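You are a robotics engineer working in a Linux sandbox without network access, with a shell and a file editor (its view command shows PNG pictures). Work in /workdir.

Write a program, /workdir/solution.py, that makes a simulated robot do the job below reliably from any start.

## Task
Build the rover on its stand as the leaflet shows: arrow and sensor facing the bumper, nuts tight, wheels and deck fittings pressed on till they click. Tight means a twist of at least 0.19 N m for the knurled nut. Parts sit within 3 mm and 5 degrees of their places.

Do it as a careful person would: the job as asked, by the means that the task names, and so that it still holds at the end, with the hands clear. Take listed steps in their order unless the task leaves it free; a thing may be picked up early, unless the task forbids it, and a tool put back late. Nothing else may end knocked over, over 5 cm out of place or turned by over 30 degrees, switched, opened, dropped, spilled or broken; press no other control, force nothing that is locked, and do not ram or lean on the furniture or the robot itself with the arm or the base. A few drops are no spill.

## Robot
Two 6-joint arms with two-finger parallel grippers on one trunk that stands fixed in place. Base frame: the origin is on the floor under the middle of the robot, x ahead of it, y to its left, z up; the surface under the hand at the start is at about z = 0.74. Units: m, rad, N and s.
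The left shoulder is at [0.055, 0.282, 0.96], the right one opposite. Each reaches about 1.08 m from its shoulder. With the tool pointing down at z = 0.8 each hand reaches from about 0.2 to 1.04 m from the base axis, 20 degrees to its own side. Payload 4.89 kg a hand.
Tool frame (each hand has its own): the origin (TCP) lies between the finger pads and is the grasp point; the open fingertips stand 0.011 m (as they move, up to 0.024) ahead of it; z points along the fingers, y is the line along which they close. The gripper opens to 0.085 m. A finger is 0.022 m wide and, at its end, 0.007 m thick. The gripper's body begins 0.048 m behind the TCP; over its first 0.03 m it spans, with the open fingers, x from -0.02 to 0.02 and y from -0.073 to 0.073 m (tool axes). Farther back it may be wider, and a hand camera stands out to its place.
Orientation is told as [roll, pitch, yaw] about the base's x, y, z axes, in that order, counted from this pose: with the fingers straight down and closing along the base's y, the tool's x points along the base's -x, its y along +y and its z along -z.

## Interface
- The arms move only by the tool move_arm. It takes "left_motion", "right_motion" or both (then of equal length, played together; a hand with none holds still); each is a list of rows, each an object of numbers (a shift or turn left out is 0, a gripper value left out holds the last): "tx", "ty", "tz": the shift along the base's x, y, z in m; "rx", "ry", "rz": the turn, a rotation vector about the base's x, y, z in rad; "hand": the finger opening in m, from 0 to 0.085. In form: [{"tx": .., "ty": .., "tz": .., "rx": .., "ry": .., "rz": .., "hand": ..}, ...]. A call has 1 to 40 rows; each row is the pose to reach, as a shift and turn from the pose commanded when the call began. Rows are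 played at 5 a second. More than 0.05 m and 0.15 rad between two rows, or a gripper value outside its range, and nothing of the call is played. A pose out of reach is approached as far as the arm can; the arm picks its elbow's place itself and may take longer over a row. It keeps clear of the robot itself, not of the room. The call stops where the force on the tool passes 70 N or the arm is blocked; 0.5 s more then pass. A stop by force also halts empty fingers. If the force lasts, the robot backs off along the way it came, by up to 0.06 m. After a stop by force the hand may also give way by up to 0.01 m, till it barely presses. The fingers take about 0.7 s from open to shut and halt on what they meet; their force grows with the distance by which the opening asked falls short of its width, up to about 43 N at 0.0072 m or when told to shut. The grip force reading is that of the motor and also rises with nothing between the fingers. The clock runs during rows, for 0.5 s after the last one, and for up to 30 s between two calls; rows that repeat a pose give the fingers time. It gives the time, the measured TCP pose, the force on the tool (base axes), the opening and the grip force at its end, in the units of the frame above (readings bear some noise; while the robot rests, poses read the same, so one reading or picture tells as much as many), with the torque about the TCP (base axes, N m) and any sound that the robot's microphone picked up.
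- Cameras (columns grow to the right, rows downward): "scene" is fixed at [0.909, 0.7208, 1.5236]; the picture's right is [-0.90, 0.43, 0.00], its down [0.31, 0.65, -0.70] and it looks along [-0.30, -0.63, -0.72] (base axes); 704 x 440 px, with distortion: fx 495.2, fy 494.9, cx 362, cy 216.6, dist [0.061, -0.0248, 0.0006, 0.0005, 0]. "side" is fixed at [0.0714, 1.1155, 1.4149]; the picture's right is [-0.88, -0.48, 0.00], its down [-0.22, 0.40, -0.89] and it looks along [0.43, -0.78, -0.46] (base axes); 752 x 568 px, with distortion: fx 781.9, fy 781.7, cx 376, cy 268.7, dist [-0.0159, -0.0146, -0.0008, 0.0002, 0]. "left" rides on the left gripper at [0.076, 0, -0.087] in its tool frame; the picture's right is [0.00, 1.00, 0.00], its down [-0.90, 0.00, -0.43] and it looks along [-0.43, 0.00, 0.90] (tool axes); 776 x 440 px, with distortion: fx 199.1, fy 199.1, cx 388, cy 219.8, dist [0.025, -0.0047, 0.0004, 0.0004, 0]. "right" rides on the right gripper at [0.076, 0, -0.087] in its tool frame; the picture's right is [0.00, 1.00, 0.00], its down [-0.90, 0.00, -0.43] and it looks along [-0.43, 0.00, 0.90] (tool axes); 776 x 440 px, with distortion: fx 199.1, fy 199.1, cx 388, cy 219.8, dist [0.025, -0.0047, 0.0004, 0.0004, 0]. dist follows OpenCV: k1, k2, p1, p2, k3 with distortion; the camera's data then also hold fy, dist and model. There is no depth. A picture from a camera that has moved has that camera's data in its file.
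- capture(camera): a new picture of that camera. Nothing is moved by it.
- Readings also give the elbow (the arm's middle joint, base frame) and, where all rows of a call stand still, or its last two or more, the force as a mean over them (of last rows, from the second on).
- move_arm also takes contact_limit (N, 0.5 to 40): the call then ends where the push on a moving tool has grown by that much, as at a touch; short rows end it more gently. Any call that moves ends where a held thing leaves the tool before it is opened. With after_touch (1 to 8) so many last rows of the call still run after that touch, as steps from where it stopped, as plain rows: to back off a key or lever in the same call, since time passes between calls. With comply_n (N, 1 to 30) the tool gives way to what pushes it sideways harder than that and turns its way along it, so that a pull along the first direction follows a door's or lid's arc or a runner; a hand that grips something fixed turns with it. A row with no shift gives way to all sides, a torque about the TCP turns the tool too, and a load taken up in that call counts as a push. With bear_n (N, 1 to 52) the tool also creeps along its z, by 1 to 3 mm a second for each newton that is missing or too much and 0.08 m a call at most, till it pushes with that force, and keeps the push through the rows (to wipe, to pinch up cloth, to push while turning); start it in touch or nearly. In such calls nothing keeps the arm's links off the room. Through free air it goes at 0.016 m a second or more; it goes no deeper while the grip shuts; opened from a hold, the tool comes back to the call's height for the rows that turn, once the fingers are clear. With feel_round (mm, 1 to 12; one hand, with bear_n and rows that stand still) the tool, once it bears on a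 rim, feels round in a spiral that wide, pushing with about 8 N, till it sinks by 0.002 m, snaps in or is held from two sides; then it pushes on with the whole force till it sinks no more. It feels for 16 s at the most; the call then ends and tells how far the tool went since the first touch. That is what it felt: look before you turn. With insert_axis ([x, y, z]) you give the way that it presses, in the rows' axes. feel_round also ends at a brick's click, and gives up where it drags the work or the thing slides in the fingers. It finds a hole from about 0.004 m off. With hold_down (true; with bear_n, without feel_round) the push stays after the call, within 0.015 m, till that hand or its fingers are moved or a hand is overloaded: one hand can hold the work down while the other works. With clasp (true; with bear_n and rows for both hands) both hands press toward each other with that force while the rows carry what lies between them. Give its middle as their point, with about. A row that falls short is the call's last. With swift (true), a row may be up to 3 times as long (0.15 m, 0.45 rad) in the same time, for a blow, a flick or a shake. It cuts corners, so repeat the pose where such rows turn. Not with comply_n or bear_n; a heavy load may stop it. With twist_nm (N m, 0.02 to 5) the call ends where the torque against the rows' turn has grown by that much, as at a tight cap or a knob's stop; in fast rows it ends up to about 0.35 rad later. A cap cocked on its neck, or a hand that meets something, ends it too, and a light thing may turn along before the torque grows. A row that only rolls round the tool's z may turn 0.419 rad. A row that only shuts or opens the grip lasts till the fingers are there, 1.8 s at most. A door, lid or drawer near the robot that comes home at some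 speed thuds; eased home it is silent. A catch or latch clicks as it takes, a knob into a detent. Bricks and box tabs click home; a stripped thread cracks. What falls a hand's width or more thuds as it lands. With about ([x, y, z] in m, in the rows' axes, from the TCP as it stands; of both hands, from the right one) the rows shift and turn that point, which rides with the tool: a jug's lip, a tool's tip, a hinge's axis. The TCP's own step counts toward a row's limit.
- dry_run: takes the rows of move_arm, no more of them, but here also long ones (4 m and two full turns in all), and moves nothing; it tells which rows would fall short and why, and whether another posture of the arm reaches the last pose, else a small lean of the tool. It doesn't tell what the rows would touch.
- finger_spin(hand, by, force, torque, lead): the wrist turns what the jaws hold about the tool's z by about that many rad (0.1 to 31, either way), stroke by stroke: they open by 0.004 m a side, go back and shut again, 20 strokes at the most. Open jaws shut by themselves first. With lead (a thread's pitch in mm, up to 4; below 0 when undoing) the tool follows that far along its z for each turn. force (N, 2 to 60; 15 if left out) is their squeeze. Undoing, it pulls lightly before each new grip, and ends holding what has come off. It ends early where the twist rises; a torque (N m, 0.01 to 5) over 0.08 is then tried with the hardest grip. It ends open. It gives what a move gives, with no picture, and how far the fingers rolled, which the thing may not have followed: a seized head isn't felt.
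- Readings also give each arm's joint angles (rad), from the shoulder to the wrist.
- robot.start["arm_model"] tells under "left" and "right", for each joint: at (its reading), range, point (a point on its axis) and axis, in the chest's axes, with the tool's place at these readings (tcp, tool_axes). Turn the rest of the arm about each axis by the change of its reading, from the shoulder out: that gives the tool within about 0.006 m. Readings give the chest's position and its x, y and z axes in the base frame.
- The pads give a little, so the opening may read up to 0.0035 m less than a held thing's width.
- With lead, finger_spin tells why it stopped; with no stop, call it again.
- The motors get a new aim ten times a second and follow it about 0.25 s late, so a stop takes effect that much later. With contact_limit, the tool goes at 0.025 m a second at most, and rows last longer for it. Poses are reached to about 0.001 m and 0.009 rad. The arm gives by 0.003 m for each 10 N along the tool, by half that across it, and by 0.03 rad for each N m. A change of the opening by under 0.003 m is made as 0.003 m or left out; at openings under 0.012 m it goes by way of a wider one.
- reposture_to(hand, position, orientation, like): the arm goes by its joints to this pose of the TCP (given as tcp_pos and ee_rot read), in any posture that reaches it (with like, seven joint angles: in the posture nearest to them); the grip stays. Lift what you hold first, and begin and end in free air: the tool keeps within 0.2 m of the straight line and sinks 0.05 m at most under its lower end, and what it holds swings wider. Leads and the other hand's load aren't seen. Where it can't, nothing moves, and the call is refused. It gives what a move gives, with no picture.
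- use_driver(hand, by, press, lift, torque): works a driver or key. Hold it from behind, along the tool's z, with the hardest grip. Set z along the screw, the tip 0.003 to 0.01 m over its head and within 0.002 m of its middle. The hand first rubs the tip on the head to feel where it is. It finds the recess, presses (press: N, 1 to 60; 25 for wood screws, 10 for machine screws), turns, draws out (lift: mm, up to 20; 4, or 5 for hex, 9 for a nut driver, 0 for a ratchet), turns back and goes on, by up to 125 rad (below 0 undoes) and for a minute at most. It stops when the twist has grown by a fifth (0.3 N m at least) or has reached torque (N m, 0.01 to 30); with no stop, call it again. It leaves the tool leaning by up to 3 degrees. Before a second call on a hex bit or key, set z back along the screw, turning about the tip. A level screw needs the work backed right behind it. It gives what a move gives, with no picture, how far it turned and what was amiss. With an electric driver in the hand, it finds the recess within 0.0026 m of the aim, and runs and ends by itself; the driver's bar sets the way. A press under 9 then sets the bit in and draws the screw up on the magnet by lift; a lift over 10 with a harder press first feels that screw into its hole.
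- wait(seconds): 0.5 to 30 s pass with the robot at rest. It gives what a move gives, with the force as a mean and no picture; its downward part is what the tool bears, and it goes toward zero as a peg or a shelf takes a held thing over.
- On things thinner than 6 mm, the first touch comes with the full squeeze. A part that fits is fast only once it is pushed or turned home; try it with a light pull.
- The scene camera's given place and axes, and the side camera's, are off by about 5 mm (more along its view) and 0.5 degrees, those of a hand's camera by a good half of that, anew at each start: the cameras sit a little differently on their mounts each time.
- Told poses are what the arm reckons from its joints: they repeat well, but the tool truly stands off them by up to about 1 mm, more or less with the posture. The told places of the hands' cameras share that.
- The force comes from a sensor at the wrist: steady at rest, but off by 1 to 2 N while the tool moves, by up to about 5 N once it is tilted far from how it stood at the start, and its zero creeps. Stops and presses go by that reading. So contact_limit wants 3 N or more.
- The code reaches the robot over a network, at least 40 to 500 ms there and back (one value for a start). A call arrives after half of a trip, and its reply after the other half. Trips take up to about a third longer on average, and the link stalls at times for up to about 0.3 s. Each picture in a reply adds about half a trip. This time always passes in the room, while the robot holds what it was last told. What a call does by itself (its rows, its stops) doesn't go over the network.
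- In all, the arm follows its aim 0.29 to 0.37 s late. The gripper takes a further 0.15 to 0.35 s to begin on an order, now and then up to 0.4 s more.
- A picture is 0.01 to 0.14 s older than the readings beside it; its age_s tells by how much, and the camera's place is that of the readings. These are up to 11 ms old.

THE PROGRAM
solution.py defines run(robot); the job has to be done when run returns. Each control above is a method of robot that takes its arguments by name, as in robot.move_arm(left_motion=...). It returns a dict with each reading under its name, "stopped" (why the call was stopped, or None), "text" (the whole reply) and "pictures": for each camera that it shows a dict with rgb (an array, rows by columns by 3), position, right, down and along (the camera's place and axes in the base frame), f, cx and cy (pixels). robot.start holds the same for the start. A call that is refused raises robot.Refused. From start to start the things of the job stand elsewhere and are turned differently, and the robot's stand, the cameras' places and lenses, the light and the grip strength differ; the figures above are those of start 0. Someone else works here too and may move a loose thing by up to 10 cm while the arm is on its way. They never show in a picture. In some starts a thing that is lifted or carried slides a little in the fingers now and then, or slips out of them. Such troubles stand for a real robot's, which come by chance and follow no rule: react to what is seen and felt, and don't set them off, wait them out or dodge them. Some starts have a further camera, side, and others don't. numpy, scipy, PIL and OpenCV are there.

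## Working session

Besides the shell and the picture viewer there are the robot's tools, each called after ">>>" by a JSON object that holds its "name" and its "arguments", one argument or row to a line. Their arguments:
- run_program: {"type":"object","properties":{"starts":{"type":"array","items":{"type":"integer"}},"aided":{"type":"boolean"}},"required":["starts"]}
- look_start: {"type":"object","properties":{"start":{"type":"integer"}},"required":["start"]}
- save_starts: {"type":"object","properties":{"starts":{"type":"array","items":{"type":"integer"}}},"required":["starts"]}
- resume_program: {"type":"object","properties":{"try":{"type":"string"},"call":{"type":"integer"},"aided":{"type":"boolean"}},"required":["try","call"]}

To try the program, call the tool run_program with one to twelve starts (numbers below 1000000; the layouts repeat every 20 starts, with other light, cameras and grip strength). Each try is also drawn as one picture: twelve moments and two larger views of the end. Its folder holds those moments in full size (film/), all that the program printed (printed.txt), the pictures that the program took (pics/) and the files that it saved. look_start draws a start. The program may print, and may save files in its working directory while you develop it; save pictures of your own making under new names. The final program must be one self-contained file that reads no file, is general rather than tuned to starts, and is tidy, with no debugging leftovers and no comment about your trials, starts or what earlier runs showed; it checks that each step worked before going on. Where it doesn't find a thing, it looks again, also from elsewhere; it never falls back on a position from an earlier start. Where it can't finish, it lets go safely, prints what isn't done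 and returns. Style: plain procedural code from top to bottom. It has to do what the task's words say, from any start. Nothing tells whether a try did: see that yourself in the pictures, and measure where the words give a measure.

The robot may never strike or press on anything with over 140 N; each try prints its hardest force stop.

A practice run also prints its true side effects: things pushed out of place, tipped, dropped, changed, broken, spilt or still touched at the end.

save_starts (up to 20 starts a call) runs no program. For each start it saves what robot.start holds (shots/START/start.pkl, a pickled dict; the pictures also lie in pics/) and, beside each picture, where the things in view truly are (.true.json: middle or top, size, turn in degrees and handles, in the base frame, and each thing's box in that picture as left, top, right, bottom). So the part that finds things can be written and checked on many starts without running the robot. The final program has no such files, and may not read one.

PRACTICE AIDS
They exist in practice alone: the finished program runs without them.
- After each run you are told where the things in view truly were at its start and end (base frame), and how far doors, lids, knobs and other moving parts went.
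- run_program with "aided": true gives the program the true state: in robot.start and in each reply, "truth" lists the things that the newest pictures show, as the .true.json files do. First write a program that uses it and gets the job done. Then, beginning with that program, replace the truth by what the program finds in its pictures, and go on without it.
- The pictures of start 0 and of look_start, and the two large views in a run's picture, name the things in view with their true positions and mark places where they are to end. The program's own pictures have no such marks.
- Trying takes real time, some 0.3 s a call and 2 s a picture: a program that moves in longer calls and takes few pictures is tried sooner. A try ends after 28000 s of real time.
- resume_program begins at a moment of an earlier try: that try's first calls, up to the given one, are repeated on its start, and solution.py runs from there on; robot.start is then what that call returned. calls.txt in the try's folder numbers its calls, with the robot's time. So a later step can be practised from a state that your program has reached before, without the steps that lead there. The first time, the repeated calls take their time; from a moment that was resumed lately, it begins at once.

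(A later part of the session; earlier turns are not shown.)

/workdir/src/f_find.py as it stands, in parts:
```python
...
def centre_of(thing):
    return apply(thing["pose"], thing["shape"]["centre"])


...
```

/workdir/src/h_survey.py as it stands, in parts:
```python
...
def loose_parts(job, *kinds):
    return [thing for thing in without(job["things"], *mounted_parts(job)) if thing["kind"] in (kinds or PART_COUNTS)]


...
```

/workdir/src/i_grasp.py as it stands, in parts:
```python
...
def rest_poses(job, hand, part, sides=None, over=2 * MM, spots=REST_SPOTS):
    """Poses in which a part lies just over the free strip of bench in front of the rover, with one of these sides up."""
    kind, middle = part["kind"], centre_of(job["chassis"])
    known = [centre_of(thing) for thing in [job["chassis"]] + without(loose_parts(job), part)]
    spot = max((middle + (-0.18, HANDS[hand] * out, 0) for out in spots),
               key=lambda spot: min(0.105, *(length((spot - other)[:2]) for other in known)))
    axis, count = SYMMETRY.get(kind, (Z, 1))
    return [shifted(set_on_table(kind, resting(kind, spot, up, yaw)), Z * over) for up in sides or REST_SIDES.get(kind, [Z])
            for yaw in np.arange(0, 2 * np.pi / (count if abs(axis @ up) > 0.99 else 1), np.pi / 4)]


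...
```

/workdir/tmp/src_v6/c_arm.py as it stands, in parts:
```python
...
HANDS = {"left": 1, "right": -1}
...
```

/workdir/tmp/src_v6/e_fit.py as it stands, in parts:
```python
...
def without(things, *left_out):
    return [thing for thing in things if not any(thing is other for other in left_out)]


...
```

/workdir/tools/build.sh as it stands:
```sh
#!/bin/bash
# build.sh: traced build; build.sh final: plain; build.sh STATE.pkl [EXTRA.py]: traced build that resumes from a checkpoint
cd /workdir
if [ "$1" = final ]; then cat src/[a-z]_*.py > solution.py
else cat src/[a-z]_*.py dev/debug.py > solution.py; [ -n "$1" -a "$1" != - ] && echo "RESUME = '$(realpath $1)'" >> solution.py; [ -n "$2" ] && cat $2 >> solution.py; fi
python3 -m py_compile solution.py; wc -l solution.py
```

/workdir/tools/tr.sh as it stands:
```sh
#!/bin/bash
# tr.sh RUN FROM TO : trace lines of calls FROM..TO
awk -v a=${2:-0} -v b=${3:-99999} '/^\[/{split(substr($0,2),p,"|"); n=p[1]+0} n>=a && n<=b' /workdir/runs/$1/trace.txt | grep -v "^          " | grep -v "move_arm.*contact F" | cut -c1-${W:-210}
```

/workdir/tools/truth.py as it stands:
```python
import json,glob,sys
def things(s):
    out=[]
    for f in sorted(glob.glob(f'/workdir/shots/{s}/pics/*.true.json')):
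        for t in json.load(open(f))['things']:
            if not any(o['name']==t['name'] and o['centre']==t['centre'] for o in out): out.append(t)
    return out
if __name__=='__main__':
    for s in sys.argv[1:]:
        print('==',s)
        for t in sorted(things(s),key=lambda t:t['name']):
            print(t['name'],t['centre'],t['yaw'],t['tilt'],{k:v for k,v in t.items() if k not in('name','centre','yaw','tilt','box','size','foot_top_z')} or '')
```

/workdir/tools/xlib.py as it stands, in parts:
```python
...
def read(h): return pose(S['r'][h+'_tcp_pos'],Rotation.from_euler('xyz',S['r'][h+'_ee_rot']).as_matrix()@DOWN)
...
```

View /workdir/runs/023_start337/film.png

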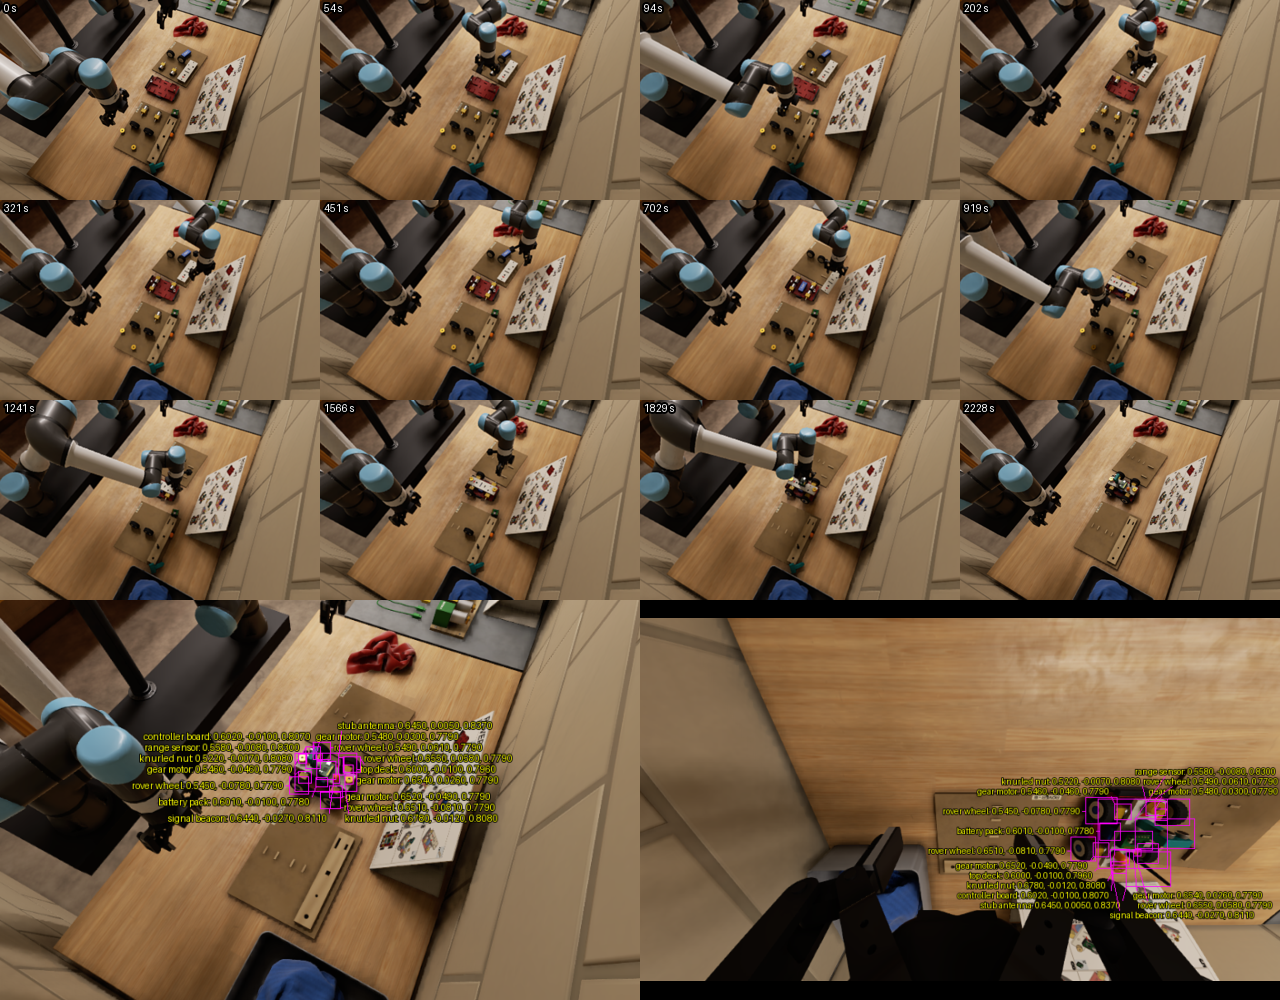

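View /workdir/runs/023_start337/sheet_0323_deck.jpg

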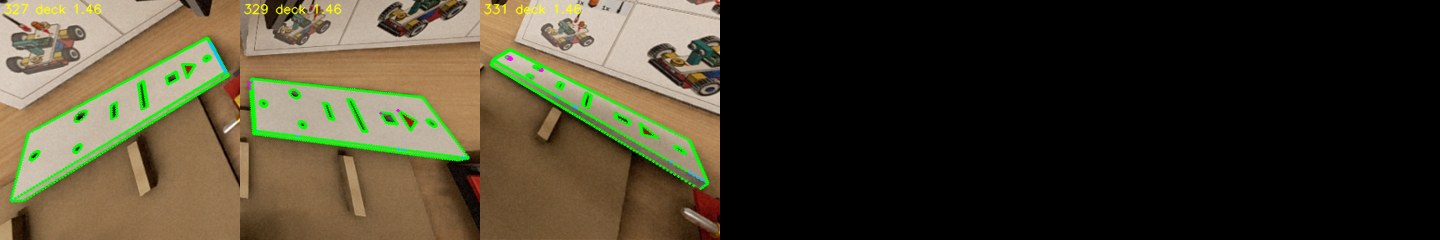

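View /workdir/runs/023_start337/sheet_0453_deck.jpg

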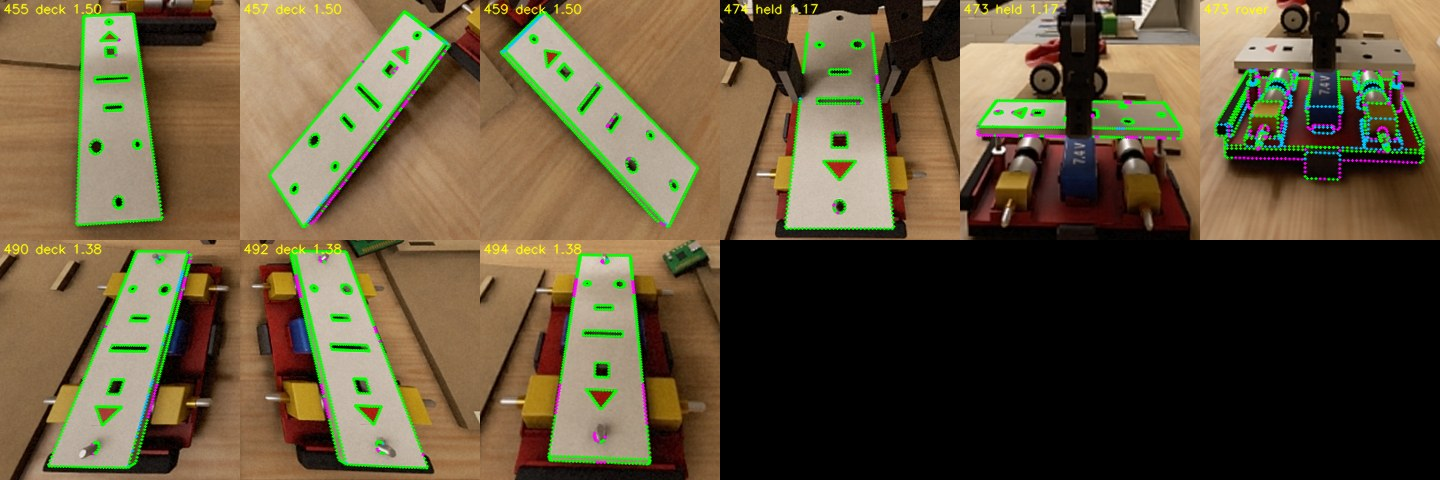

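```bash
cd /workdir && cat tools/lib.py
```

```text
"""offline: load the program's sources and logs"""
import sys,pickle,glob,time; sys.path.insert(0,'/workdir/tools')
for _f in sorted(glob.glob('/workdir/src/[a-z]_*.py')): exec(compile(open(_f).read(),_f,'exec'))
import truth
np.set_printoptions(suppress=True,linewidth=200,precision=2)
NAMES={'battery pack':'battery','controller board':'board','gear motor':'motor','knurled nut':'nut','range sensor':'sensor','rover wheel':'wheel','signal beacon':'beacon','stub antenna':'antenna','top deck':'deck'}
def blank_job():
    job={'random':np.random.default_rng(0),'clicks':0}
    for h in HANDS: job[h]={'mount':np.eye(4),'shift':np.zeros(3),'balance':np.ones(3,np.float32),'offset':np.zeros(3)}
    return job
def load(f):
    job=blank_job(); V=[]
    for tag,h,r,p in pickle.load(open(f,'rb')):
        job['reply']=r; v=make_view(job,h,p); v['tag']=tag; V.append(v)
    for h in HANDS: balance_colours(job,h,[v for v in V if v['hand']==h][:5])
    return job,V
def overlay(job,thing,v,others=(),size=300,dots=True):
    C=camera_pose(job,v); sh=thing['shape']; U=project(v,apply(inverse(C)@thing['pose'],sh['corners']))
    c=(U.min(0)+U.max(0))/2; s=size/(np.ptp(U,axis=0).max()+16)
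    M=np.array([[s,0,size/2-s*c[0]],[0,s,size/2-s*c[1]]]); im=cv2.warpAffine(v['lens']['rgb'],M,(size,size),flags=cv2.INTER_CUBIC)
    im=(255*(im/255.)**0.8).astype(np.uint8)
    e=visible_edges(job,thing,v,list(others))
    if len(e['chosen']) and dots:
        t=edge_errors(job,thing,v,e,1.5); u=project(v,apply(inverse(C),t['points']))
        for p,f,x in zip((u-c)*s+size/2,t['found'],t['expected']): cv2.circle(im,(int(p[0]*8),int(p[1]*8)),9,(0,255,0) if f>0.4 else (255,0,255) if x>0 else (0,200,255),-1,cv2.LINE_AA,3)
    return np.ascontiguousarray(im[::-1,::-1])
def sheet(ims,n,f='/workdir/tmp/a.png'):
    ims=list(ims); ims+=[np.zeros_like(ims[0])]*(-len(ims)%n)
    cv2.imwrite(f,np.vstack([np.hstack(ims[i:i+n]) for i in range(0,len(ims),n)])[:,:,::-1])
def label(im,t): cv2.putText(im,t,(3,13),0,0.45,(255,255,0),1,cv2.LINE_AA); return im
def show(T): return f"{T[:3,3]*1000} {Rotation.from_matrix(T[:3,:3]).as_euler('xyz',degrees=True)}"
PAL={"floor":(190,160,110),"black":(45,45,45),"grey":(130,130,135),"white":(235,235,235),"steel":(190,190,200),"red":(190,30,40),"yellow":(220,190,30),"brass":(170,120,20),"orange":(240,120,10),"green":(20,130,50),"teal":(0,140,140),"blue":(30,70,180)}
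def render(things,target,az,el,half=0.12,size=400):
    d=-np.array([np.cos(el)*np.cos(az),np.cos(el)*np.sin(az),np.sin(el)]); r=unit(np.cross(d,Z)); u=np.cross(r,d); eye=target-d*0.6
    g=np.linspace(-half,half,size); ways=(d*0.6+r*g[None,:,None]-u*g[:,None,None]).reshape(-1,3)
    R=[nearest_hit([t for t in things if t.get('kind')!='walls'],eye,w) for w in np.array_split(ways,16)]; reach,col=(np.concatenate(c) for c in zip(*R))
    tab=(TABLE-eye[2])/ways[:,2]; rgb=np.array(list(PAL.values()),float)[col]; rgb[reach>tab]=(215,185,135); reach=np.minimum(reach,tab)
    P=(eye+ways*reach[:,None]).reshape(size,size,3); n=unit(np.cross(np.gradient(P,axis=0),np.gradient(P,axis=1)))
    return np.ascontiguousarray(np.uint8(np.clip(rgb.reshape(size,size,3)*(0.55+0.5*np.abs(n@unit(np.array([.3,.5,.8]))))[...,None],0,255)))
def tilt(T): return f"({np.degrees(np.arctan2(-T[1,0],-T[0,0])):.0f},{np.degrees(angle(T[:3,2],-Z)):.0f})"
def restore(f):
    job = pickle.load(open(f, "rb"))
    for t in job["things"] + [job[h]["held"] for h in HANDS if job[h]["held"]]: t["shape"] = SHAPES[t["kind"]]
    return job
def state(run, call): return convert(restore(glob.glob(f'/workdir/runs/{run}/state_{call:04d}_*.pkl')[0]))
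def pl(r,job):
    if not r: return None
    oth=without(job['things'],r['part'])
    return f"{r['hand']} {r['part']['kind']} {'seat' if r['to seat'] else 'REST'} cost {r['cost']:.2f} w {r['width']*1000:.0f} pick {tilt(r['start']@r['grasp'])} room {clearance(oth,[r['start']@r['grasp']],r['width']+SPREAD)*1000} place {tilt(r['goal']@r['grasp'])} room {clearance(oth,[r['goal']@r['grasp']],r['width']+SPREAD)*1000} grip {inverse(r['grasp'])[:3,3]*1000} up {r['goal'][2,:3]}"
def convert(job):
    if "done" in job["steps"][0]: return job
    old={s["name"]:s for s in job["steps"]}; job["steps"]=leaflet_steps()
    for s in job["steps"]:
        if s["wheels"]: s["done"]=bool(old[s["wheels"][1]["name"]].get("pressed"))
        else: s["part"]=old[s["name"]]["part"]; s["done"]=s["part"] is not None
    for t in job["things"]: t.setdefault("times laid",0)
    return job
def views(run, job, first, last):
    V=pickle.load(open(f'/workdir/runs/{run}/views.pkl','rb')); files=sorted(glob.glob(f'/workdir/runs/{run}/pics/*.png'),key=lambda f:int(f.split('/')[-1].split('_')[0]))
    files=[f for f in files if int(f.split('/')[-1].split('_')[0])>0]; out=[]
    for v,f in zip(V,files):
        if first<=v['call']<=last:
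            rgb=cv2.imread(f)[:,:,::-1].copy(); v['lens']['rgb']=rgb; v['image']=cv2.GaussianBlur(rgb,(0,0),0.6); v['balance']=job[v['hand']]['balance']; v['file']=f; out.append(v)
    return out
def crop(job,v,point,half=0.06,size=300):
    C=camera_pose(job,v); p=apply(inverse(C),np.array(point)); c=project(v,p); s=size/(2*half*v['lens']['f']/p[2])
    im=cv2.warpAffine(v['lens']['rgb'],np.array([[s,0,size/2-s*c[0]],[0,s,size/2-s*c[1]]]),(size,size),flags=cv2.INTER_CUBIC)
    return np.ascontiguousarray((255*(im/255.)**0.8).astype(np.uint8)[::-1,::-1])
```

```bash
cd /workdir && W=330 tools/tr.sh 023_start335 615 760
```

```text
[616|1396]  seated board True [-0.3 -0.1  0.4][-0.2  1.5 -0.6]
[616|1396] == sensor real 2337s
[624|1408]  refit sensor True 1.19 [574.4 -71.7 747.5][   2.6  -71.3 -173.1] moved [-0.4 -0.3  0.2]
[624|1408]  plan right sensor REST least 0.8 cost 1.19 w 16 pick spin 9 lean 4 room [6.7] place spin -90 lean 8 room [3.8] grip [24.5  0.  22.7] 26.3s
[630|1443]  approach right short 0.4 off [-0.2 -0.1  0.3][-0.3  0.1  0. ] F [-0.2 -1.1  0.5]
[631|1444]  pick True w 0.0159
[636|1456]  approach right short 4.3 off [0.2 0.  4.3][ 0.1 -0.1  0.1] F [ 0.8 -0.6  0.6]
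[638|1459] == sensor real 2429s
[644|1467]  refit sensor True 1.29 [518.5  49.4 747.9][ -3.5 -82.5  93.5] moved [ 0.3  0.2 -0.3]
[644|1467]  plan left sensor seat least -0.4 cost 0.96 w 45 pick spin -89 lean 53 room [4.6] place spin 179 lean 30 room [12.] grip [23.1  0.  60. ] 3.6s
[651|1483]  refit sensor True 1.27 [518.2  49.5 747.8][  1.  -82.4  89.1] moved [-0.3  0.1 -0.2]
[652|1488]  move_arm left {} | left hand out of reach, approached as far as the arm can: row 14 (row 14: the arm would meet the other arm; short by 0.006 m and 0.105 rad) F [-1.3, -0.1, -0.3] w 0.0532
[652|1488]  travel failed left [518.4 -43.9 790.5][-179.8  -52.4   89.9] at [510.5 -19.8 828.8][151.6 -19.7 129.3]
[652|1488]  pick False w 0.0532
[652|1488] == sensor real 2478s
[659|1499]  refit sensor True 1.28 [518.2  49.2 747.4][ -0.7 -81.9  90.6] moved [ 0.1 -0.3 -0.4]
[659|1499]  plan left sensor seat least -0.4 cost 1.19 w 45 pick spin -90 lean 52 room [7.6] place spin 179 lean 30 room [12.] grip [25.6  0.  67.5] 3.9s
[666|1515]  refit sensor True 1.28 [518.3  49.3 747.5][ -1.  -82.   90.9] moved [0.1 0.1 0.1]
[667|1520]  move_arm left {} | left hand out of reach, approached as far as the arm can: row 14 (row 14: the arm would meet the other arm; short by 0.007 m and 0.122 rad) F [-1.7, 0.0, 0.4] w 0.0532
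[667|1520]  travel failed left [518.  -51.2 793.6][179.8 -52.   90.1] at [510.5 -24.  830.6][151.6 -18.4 130.4]
[667|1520]  pick False w 0.0532
[667|1520] == sensor real 2523s
[674|1530]  refit sensor True 1.26 [518.1  49.3 747.5][ -0.5 -82.   90.4] moved [-0.3  0.   0. ]
[674|1530]  plan left sensor seat least -0.4 cost 1.27 w 45 pick spin -90 lean 52 room [3.1] place spin 179 lean 30 room [12.] grip [23.1  0.  57. ] 2.3s
[681|1542]  refit sensor True 1.28 [518.5  49.4 747.4][  0.3 -82.   89.6] moved [ 0.4  0.1 -0.2]
[682|1547]  move_arm left {} | left hand out of reach, approached as far as the arm can: row 14 (row 14: the arm would meet the other arm; short by 0.005 m and 0.087 rad) F [-1.9, -0.5, 0.3] w 0.0532
[682|1547]  travel failed left [518.5 -41.3 789. ][-179.9  -52.    89.9] at [510.6 -18.1 826.6][151.8 -20.7 128.5]
[682|1547]  pick False w 0.0532
[682|1547] == sensor real 2556s
[689|1558]  refit sensor True 1.28 [518.2  49.1 747.2][ -1.2 -81.8  91.1] moved [-0.3 -0.3 -0.2]
[689|1558]  plan left sensor seat least -0.4 cost 1.41 w 16 pick spin 90 lean 37 room [2.3] place spin -1 lean 45 room [5.7] grip [-11.8   0.   35.3] 2.1s
[696|1571]  refit sensor True 1.28 [518.3  49.4 747.8][  0.2 -82.2  89.9] moved [0.1 0.3 0.6]
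[702|1583]  approach left short 0.1 off [-0.2 -0.5 -0.3][-0.1 -0.  -0.1] F [-1.5 -0.8 -0.4]
[703|1584]  pick True w 0.0159
[703|1584]  seated sensor False [-142.4  -41.4  -52.3][ 63.1 -64.4  73.7]
[712|1600]  rover True 0.60 [0.4 0.5 0. ][ 0. -0. -0.] helper [0.3 0.4 0.2]
[712|1600]  line_up True grip change [-0.5  0.3 -0.3][-0.2 -0.4  0.2] [0.97, 0.6] w 0.0159
[715|1608]  approach left short 3.0 off [ 0.1 -0.1  3. ][-0.1 -0.1  0.1] F [-0.4 -1.   0.5]
[722|1616]  move_arm left {} | heard: snap F [-1.2, -2.9, 15.4] w 0.0159
[725|1619]  press/ease True 
[734|1629]  seated sensor True [ 0.2 -0.3  0.6][-0.4 -0.1  0.1]
[734|1629] == antenna real 2672s
[741|1640]  refit antenna True 1.18 [ 837.9 -240.1  758.3][ -0.   -0.3 -86.1] moved [ 0.   0.2 -0.3]
[741|1640]  plan right antenna seat least 0.8 cost 0.43 w 13 pick spin 2 lean 15 room [7.6] place spin 11 lean 15 room [6.] grip [ 4.1  0.  33.4] 1.7s
[747|1651]  approach right short -0.5 off [ 0.5 -0.  -0.4][-0.2  0.  -0.1] F [ 0.  -1.1  0.4]
[748|1653]  pick True w 0.0128
[748|1653]  seated antenna False [  92.9 -346.5  -41.9][-0.2 -0.1 -0.1]
[757|1671]  rover True 0.68 [-0.3  0.1  0.2][ 0.   0.  -0.1] helper [ 0.2  0.5 -0.3]
[757|1671]  line_up True grip change [ 0.3  0.3 -0.7][ 0.1 -0.3 -0. ] [0.86, 0.82] w 0.0128
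[760|1680]  approach right short 3.8 off [ 0.2 -0.3  3.8][0.2 0.  0. ] F [ 0.3 -0.7  1.7]
```

```bash
cd /workdir && W=250 tools/tr.sh 023_start338 615 900
```

```text
[619|1661]  quick board True 1.12 [750.8 -10.2 802.2][-0.6 -0.1 -1. ] moved [-0.6 -0.3  1.5]
[619|1661]  seated board True [-0.7  0.1  0.9][-0.4 -0.2 -0.1]
[619|1661] == sensor real 2700s
[626|1674]  refit sensor True 1.18 [ 864.4 -381.4  767.9][170.7 -86.2 122.7] moved [ 0.5  0.2 -0.3]
[626|1674]  plan right sensor REST least 0.8 cost 4.67 w 45 pick spin 113 lean 4 room [4.9] place spin 0 lean 7 room [12.] grip [56.1  0.  20.3] 58.9s
[633|1720]  approach right short 0.5 off [-0.2  0.6  0.4][-0.1 -0.2  0.2] F [ 0.2 -0.9  0.8]
[634|1723]  pick True w 0.0461
[641|1740]  approach right short 5.1 off [0.4 0.1 5.1][0.2 0.1 0.1] F [ 1.3 -1.7  0.7]
[643|1744] == sensor real 2918s
[649|1753]  refit sensor True 1.26 [538.2 -81.2 748.8][  6.6 -82.8 173.8] moved [-0.8 -0.9 -0.4]
[649|1753]  plan right sensor REST least -0.4 cost 4.05 w 45 pick spin 1 lean 37 room [5.8] place spin 90 lean 60 room [4.4] grip [44.6  0.  -8.2] 39.2s
[654|1793]  approach right short -0.3 off [ 0.3  0.5 -0.2][ 0.1 -0.  -0.1] F [ 0.2 -2.  -1.1]
[655|1795]  pick True w 0.0461
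[662|1813]  approach right short 6.0 off [0.1 0.4 6. ][ 0.  -0.1 -0.1] F [ 0.9 -0.3  1.5]
[664|1817] == sensor real 3041s
[671|1828]  refit sensor True 1.03 [567.5 -78.2 806.2][-179.7    0.1   89.1] moved [-0.2 -0.5 -0.8]
[671|1828]  plan right sensor REST least -0.4 cost 2.80 w 16 pick spin -91 lean 45 room [12.] place spin -0 lean 45 room [1.8] grip [19.8  0.   3.2] 36.2s
[678|1875]  approach right short -0.3 off [-0.1  0.1 -0.3][0.  0.  0.1] F [ 2.5 -3.1  0.7]
[679|1876]  pick True w 0.016
[684|1891]  approach right short 5.6 off [0.2 0.1 5.6][ 0.1 -0.5 -0.2] F [ 0.  -1.9 -1.1]
[686|1896] == sensor real 3149s
[693|1908]  refit sensor True 1.11 [538.5 -80.9 749.2][-37.2  88.4 -37.5] moved [-0.6 -0.5 -0.8]
[693|1908]  plan right sensor seat least -1.6 cost 1.27 w 16 pick spin -1 lean 29 room [3.] place spin -0 lean 60 room [7.3] grip [19.2  0.  34. ] 0.1s
[699|1922]  approach right short 0.1 off [ 0.2  0.3 -0. ][-0.1  0.1  0.1] F [ 2.7 -0.8  2.3]
[700|1924]  pick True w 0.016
[700|1924]  seated sensor False [-170.7  -71.3  -52.1][ 0.6 88.5  0. ]
[709|1946]  rover True 0.64 [-0.4  0.4 -0.2][ 0.1  0.  -0. ] helper [-0.8 -0.6 -0.5]
[709|1946]  line_up True grip change [-0.3 -0.2  0.4][-0.3 -0.2 -0.1] [0.94, 0.94] w 0.016
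[712|1956]  approach right short 3.2 off [-0.1 -0.1  3.2][-0.  -0.1 -0.2] F [ 0.2 -2.5 -0.8]
[720|1969]  move_arm right {} | heard: snap F [0.5, -4.3, 15.7] w 0.016
[723|1973]  press/ease True 
[732|1989]  seated sensor True [-0.  -0.1  0.3][-0.   0.   0.4]
[732|1989] == antenna real 3260s
[738|2004]  refit antenna True 1.26 [ 887.4 -340.6  759.4][   0.1   -0.1 -177.4] moved [-0.3 -0.  -0.1]
[738|2004]  plan right antenna seat least 0.8 cost 0.43 w 13 pick spin 3 lean 15 room [8.7] place spin 7 lean 15 room [7.1] grip [ 4.1  0.  33.4] 2.8s
[744|2020]  approach right short 0.3 off [ 0.1 -0.1  0.3][-0.1  0.  -0.2] F [ 0.3 -1.4 -0.1]
[745|2022]  pick True w 0.0128
[745|2022]  seated antenna False [  93.9 -346.7  -41.7][0.2 0.  0.2]
[758|2054]  rover True 0.65 [0.  0.3 0.2][0. 0. 0.] helper [-0.3  0.2 -1.1]
[758|2054]  line_up True grip change [-0.2 -0.3 -0.6][-0.3 -0.8  0.1] [0.92, 0.76] w 0.0128
[761|2064]  approach right short 4.3 off [0.3 0.3 4.3][ 0.1 -0.   0.3] F [ 0.1 -1.6  1. ]
[769|2076]  move_arm right {} | heard: snap F [-2.4, -3.2, 15.4] w 0.0128
[773|2083]  press/ease True 
[782|2098]  seated antenna True [ 0.  -0.2  0.7][ 0.3 -0.1  0.2]
[782|2098] == beacon real 3389s
[788|2112]  refit beacon True 1.29 [ 660.9 -421.9  758.8][91.3 39.4 86.4] moved [ 0.2  0.2 -0.1]
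[788|2112]  plan right beacon seat least 0.8 cost 1.71 w 18 pick spin -5 lean 31 room [3.1] place spin 96 lean 60 room [1.5] grip [12.1  0.  29.9] 5.4s
[794|2131]  approach right short 0.1 off [ 0.2  0.4 -0. ][ 0.2 -0.1 -0.2] F [ 2.6 -0.8  2. ]
[795|2133]  pick True w 0.0179
[795|2133]  seated beacon False [-131.7 -396.6  -43. ][ 7.3 90.8 -0.7]
[804|2155]  rover True 0.62 [ 0.2  0.5 -0.9][-0.1 -0.1  0. ] helper [-0.  -1.  -1.5]
[804|2155]  line_up True grip change [ 0.4 -0.4 -1. ][ 0.   1.8 -0. ] [0.88, 0.9] w 0.0176
[807|2164]  approach right short 8.5 off [0.1 0.4 8.5][ 0.2  0.  -0.2] F [ 4.6 -3.1  2.4]
[814|2175]  press/ease 0.003835374017591865 
[815|2186]  move_arm right {'bear_n': 8, 'feel_round': 3, 'insert_axis': [-0.0037067271137235743, -0.007351114986156526, -0.9999661100670189]} | the right tool went since the first touch: [0.002, 0.0027, -0.0015] stopped in row 2 (right hand): it san
[823|2204]  rover True 0.63 [0.2 0.2 0.1][-0.  -0.   0.1] helper [ 0.2 -1.  -1.5]
[823|2204]  line_up True grip change [-1.2  0.  -1.2][-0.   0.3  0.1] [0.89, 0.87] w 0.0176
[826|2213]  approach right short 8.5 off [0.  0.1 8.5][-0.1  0.2  0. ] F [ 4.3 -3.4  3. ]
[833|2224]  press/ease 0.0037793165237905648 
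[834|2235]  move_arm right {'bear_n': 8, 'feel_round': 3, 'insert_axis': [-0.004801857342225995, -0.006565849631822203, -0.9999669153450415]} | the right tool went since the first touch: [0.0022, 0.0024, -0.0013] stopped in row 2 (right hand): it san
[842|2253]  rover True 0.61 [ 0.3  0.  -0.4][-0.  -0.   0.1] helper [ 0.2 -1.2 -1.7]
[842|2253]  line_up True grip change [-1.1 -0.1 -0.6][-0.1 -0.   0.1] [0.84, 0.82] w 0.0176
[845|2262]  approach right short 8.7 off [0.5 0.3 8.7][-0.   0.   0.2] F [ 4.1 -3.   3.1]
[852|2273]  press/ease 0.004098953221846507 
[853|2279]  move_arm right {'bear_n': 8, 'feel_round': 3, 'insert_axis': [-0.004461316798836519, -0.006192614463713645, -0.9999708736650904]} | the right tool went since the first touch: [0.0005, -0.0017, -0.0049] stopped in row 2 (right hand): it sa
[859|2288]  move_arm right {} | heard: snap F [2.4, -4.3, 14.5] w 0.0176
[862|2292]  press/ease True 
[871|2309]  rover True 0.68 [-0.3 -0.7  0.8][ 0.   0.1 -0. ]  
[871|2309]  quick beacon True 1.22 [792.9 -25.6 802.2][   1.1   -0.9 -173. ] moved [-1.3  0.1  1.5]
[871|2309]  seated beacon True [-0.2 -0.1  0.9][-0.9  0.4 -0.2]
[872|2316]  cpu {'call': 5, 'travel': 12, 'fit_edges': 78, 'refined': 40, 'best_fit': 51, 'find': 33, 'fit_camera': 12, 'refit': 38, 'survey': 66, 'look_round': 15, 'plan_move': 162, 'grip': 6, 'whole_rover': 5, 'follow_rover': 30, 'line_up': 23, 'mo
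```

```bash
cd /workdir && cp -r src tmp/src_v7 && python3 - <<'E'
import re
p='src/i_grasp.py'; s=open(p).read()
s=s.replace('''    kind, middle = part["kind"], centre_of(job["chassis"])
    known = [centre_of(thing) for thing in [job["chassis"]] + without(loose_parts(job), part)]
    spot = max((middle + (-0.18, HANDS[hand] * out, 0) for out in spots),
''','''    kind, middle = part["kind"], centre_of(job["chassis"]) - X * max(0.18, 0.11 + part["shape"]["radius"])
    known = [centre_of(thing) for thing in [job["chassis"]] + without(loose_parts(job), part)]
    spot = max((middle + Y * HANDS[hand] * out for out in spots),
''')
open(p,'w').write(s)
E
grep -h "survey" runs/02[23]_*/trace.txt | grep -o "\[ *[0-9.-]* *[0-9.-]* *[0-9.-]*\]\[.*\]$" | sort | head -30; cat dev/x_drop.py; tail -20 dev/debug.py
```

```text
[599.5  -8.9 764.6][0.1 0.1 0.1]
[599.5  89.8 765.3][-0.1  0.3 -0. ]
[599.9  40.6 765.3][-0.1  0.2  0. ]
[600.1  90.2 765.2][ 0.1  0.1 -0. ]
[600.2  -9.8 765.8][-0.   0.2 -0. ]
[649.5  90.7 765.2][0. 0. 0.]
[649.9 140.  765.7][0.1 0.2 0. ]
[649.9 140.1 765.8][-0.1  0.2  0. ]
[650.1  40.3 765.6][0.  0.2 0. ]
[650.2  39.4 764.8][-0.1  0.1 -0. ]
[699.6 139.6 766.1][-0.2  0.2  0. ]
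[699.8  40.2 765.4][-0.   0.3  0. ]
[699.9  -8.5 765.2][0.  0.2 0.1]
[700.   40.4 765.8][0.  0.2 0. ]
[700.   41.1 765.4][-0.1  0.1  0.1]
[700.4  90.2 765.1][ 0.   0.3 -0. ]
[700.4 140.4 766.5][ 0.1  0.1 -0. ]
[750.4 -60.  765.3][ 0.   0.1 -0.1]
[750.4 -60.  765.9][-0.   0.2 -0. ]


# ---- practice only: let parts fall on purpose, to try the recovery
DROP = {"rng": None, "plan": {}, "count": {}}
_play = play
def play(job, hand, tools, opening=None, **options):
    if DROP["rng"] is None:
        DROP["rng"] = rng = np.random.default_rng(int(abs(job["reply"]["left_tcp_pos"][0] + 3 * job["reply"]["right_tcp_pos"][1]) * 1e5))
        for s in job["steps"]:
            if s["kind"] and rng.random() < {"motor": 0.12, "wheel": 0.25, "nut": 0.25, "deck": 0.2, "battery": 0.2}.get(s["kind"], 0.55):
                DROP["plan"][s["name"]] = int(rng.integers(0, 4))
    step = next((s for s in job["steps"] if not s["done"]), None)
    if step and job[hand]["held"] and not options and step["name"] in DROP["plan"]:
        DROP["plan"][step["name"]] -= 1
        if DROP["plan"][step["name"]] < 0 or len(tools) > 6:
            del DROP["plan"][step["name"]]
            _play(job, hand, tools[:int(DROP["rng"].integers(1, len(tools) + 1))])
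            say("DROP", job[hand]["held"]["kind"], (apply(job[hand]["aim"] @ job[hand]["grip"], job[hand]["held"]["shape"]["centre"]) - job["chassis"]["pose"][:3, 3]) * 1000)
            set_fingers(job, hand, job[hand]["width"] + 0.012); call(job, "wait", seconds=0.5); set_fingers(job, hand, 0)
            return False
    return _play(job, hand, tools, opening, **options)
traced("find", None, lambda r, _, job, kind, *a, **k: job["chassis"] and D["depth"] and say("find", kind, [(round(t["match"], 2), centre_of(t) * 1000) for t in r]))
traced("search", lambda job, kind, middle: say("search", kind, middle * 1000)); traced("put_aside", lambda job, hand: job[hand]["held"] and say("put_aside"))
traced("grip", None, lambda r, _, job, plan, *a: say("pick", r, "w", read_opening(job, plan["hand"])))
traced("lift", None, lambda r, _, job, hand: r or say("lift False")); traced("way_out", None, lambda r, *a: r.any() and say("way_out aside", r * 1000))
traced("seems_gone", None, lambda r, _, job, thing, views: r and say("seems gone", thing["kind"]))
traced("press_wheels", lambda job, step: (checkpoint(job, "press"), say("== press wheels")))
RESUME = None
_start_job, _survey, _run = start_job, survey, run
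def start_job(robot):
    D["resumed"] = RESUME and robot.start.get("t", 1) > 0
    if D["resumed"]:
        job = convert(restore(RESUME)); job.update(robot=robot, reply=dict(job["reply"], **robot.start)); D["calls"] = int(os.path.basename(RESUME).split("_")[1])
    else: job = _start_job(robot)
    D["job"] = job; return job
def survey(job): return D["resumed"] or _survey(job)
def run(robot):
    try: _run(robot)
    except Exception: traceback.print_exc(file=LOG); print("CRASH", traceback.format_exc()[-500:])
    flush_sheet("end"); pickle.dump(D["views"], open("views.pkl", "wb")); checkpoint(D["job"], "end")
    say("cpu", {k: round(v) for k, v in D["cpu"].items() if v > 5}, f"total {time.process_time():.0f} real {time.time()-D['t0']:.0f}s")
```

```bash
cd /workdir && sed -i 's/"deck": 0.2, "battery": 0.2}/"deck": 0.85, "battery": 0.2}/' dev/x_drop.py && tools/build.sh - dev/x_drop.py
```

```text
2049 solution.py
```

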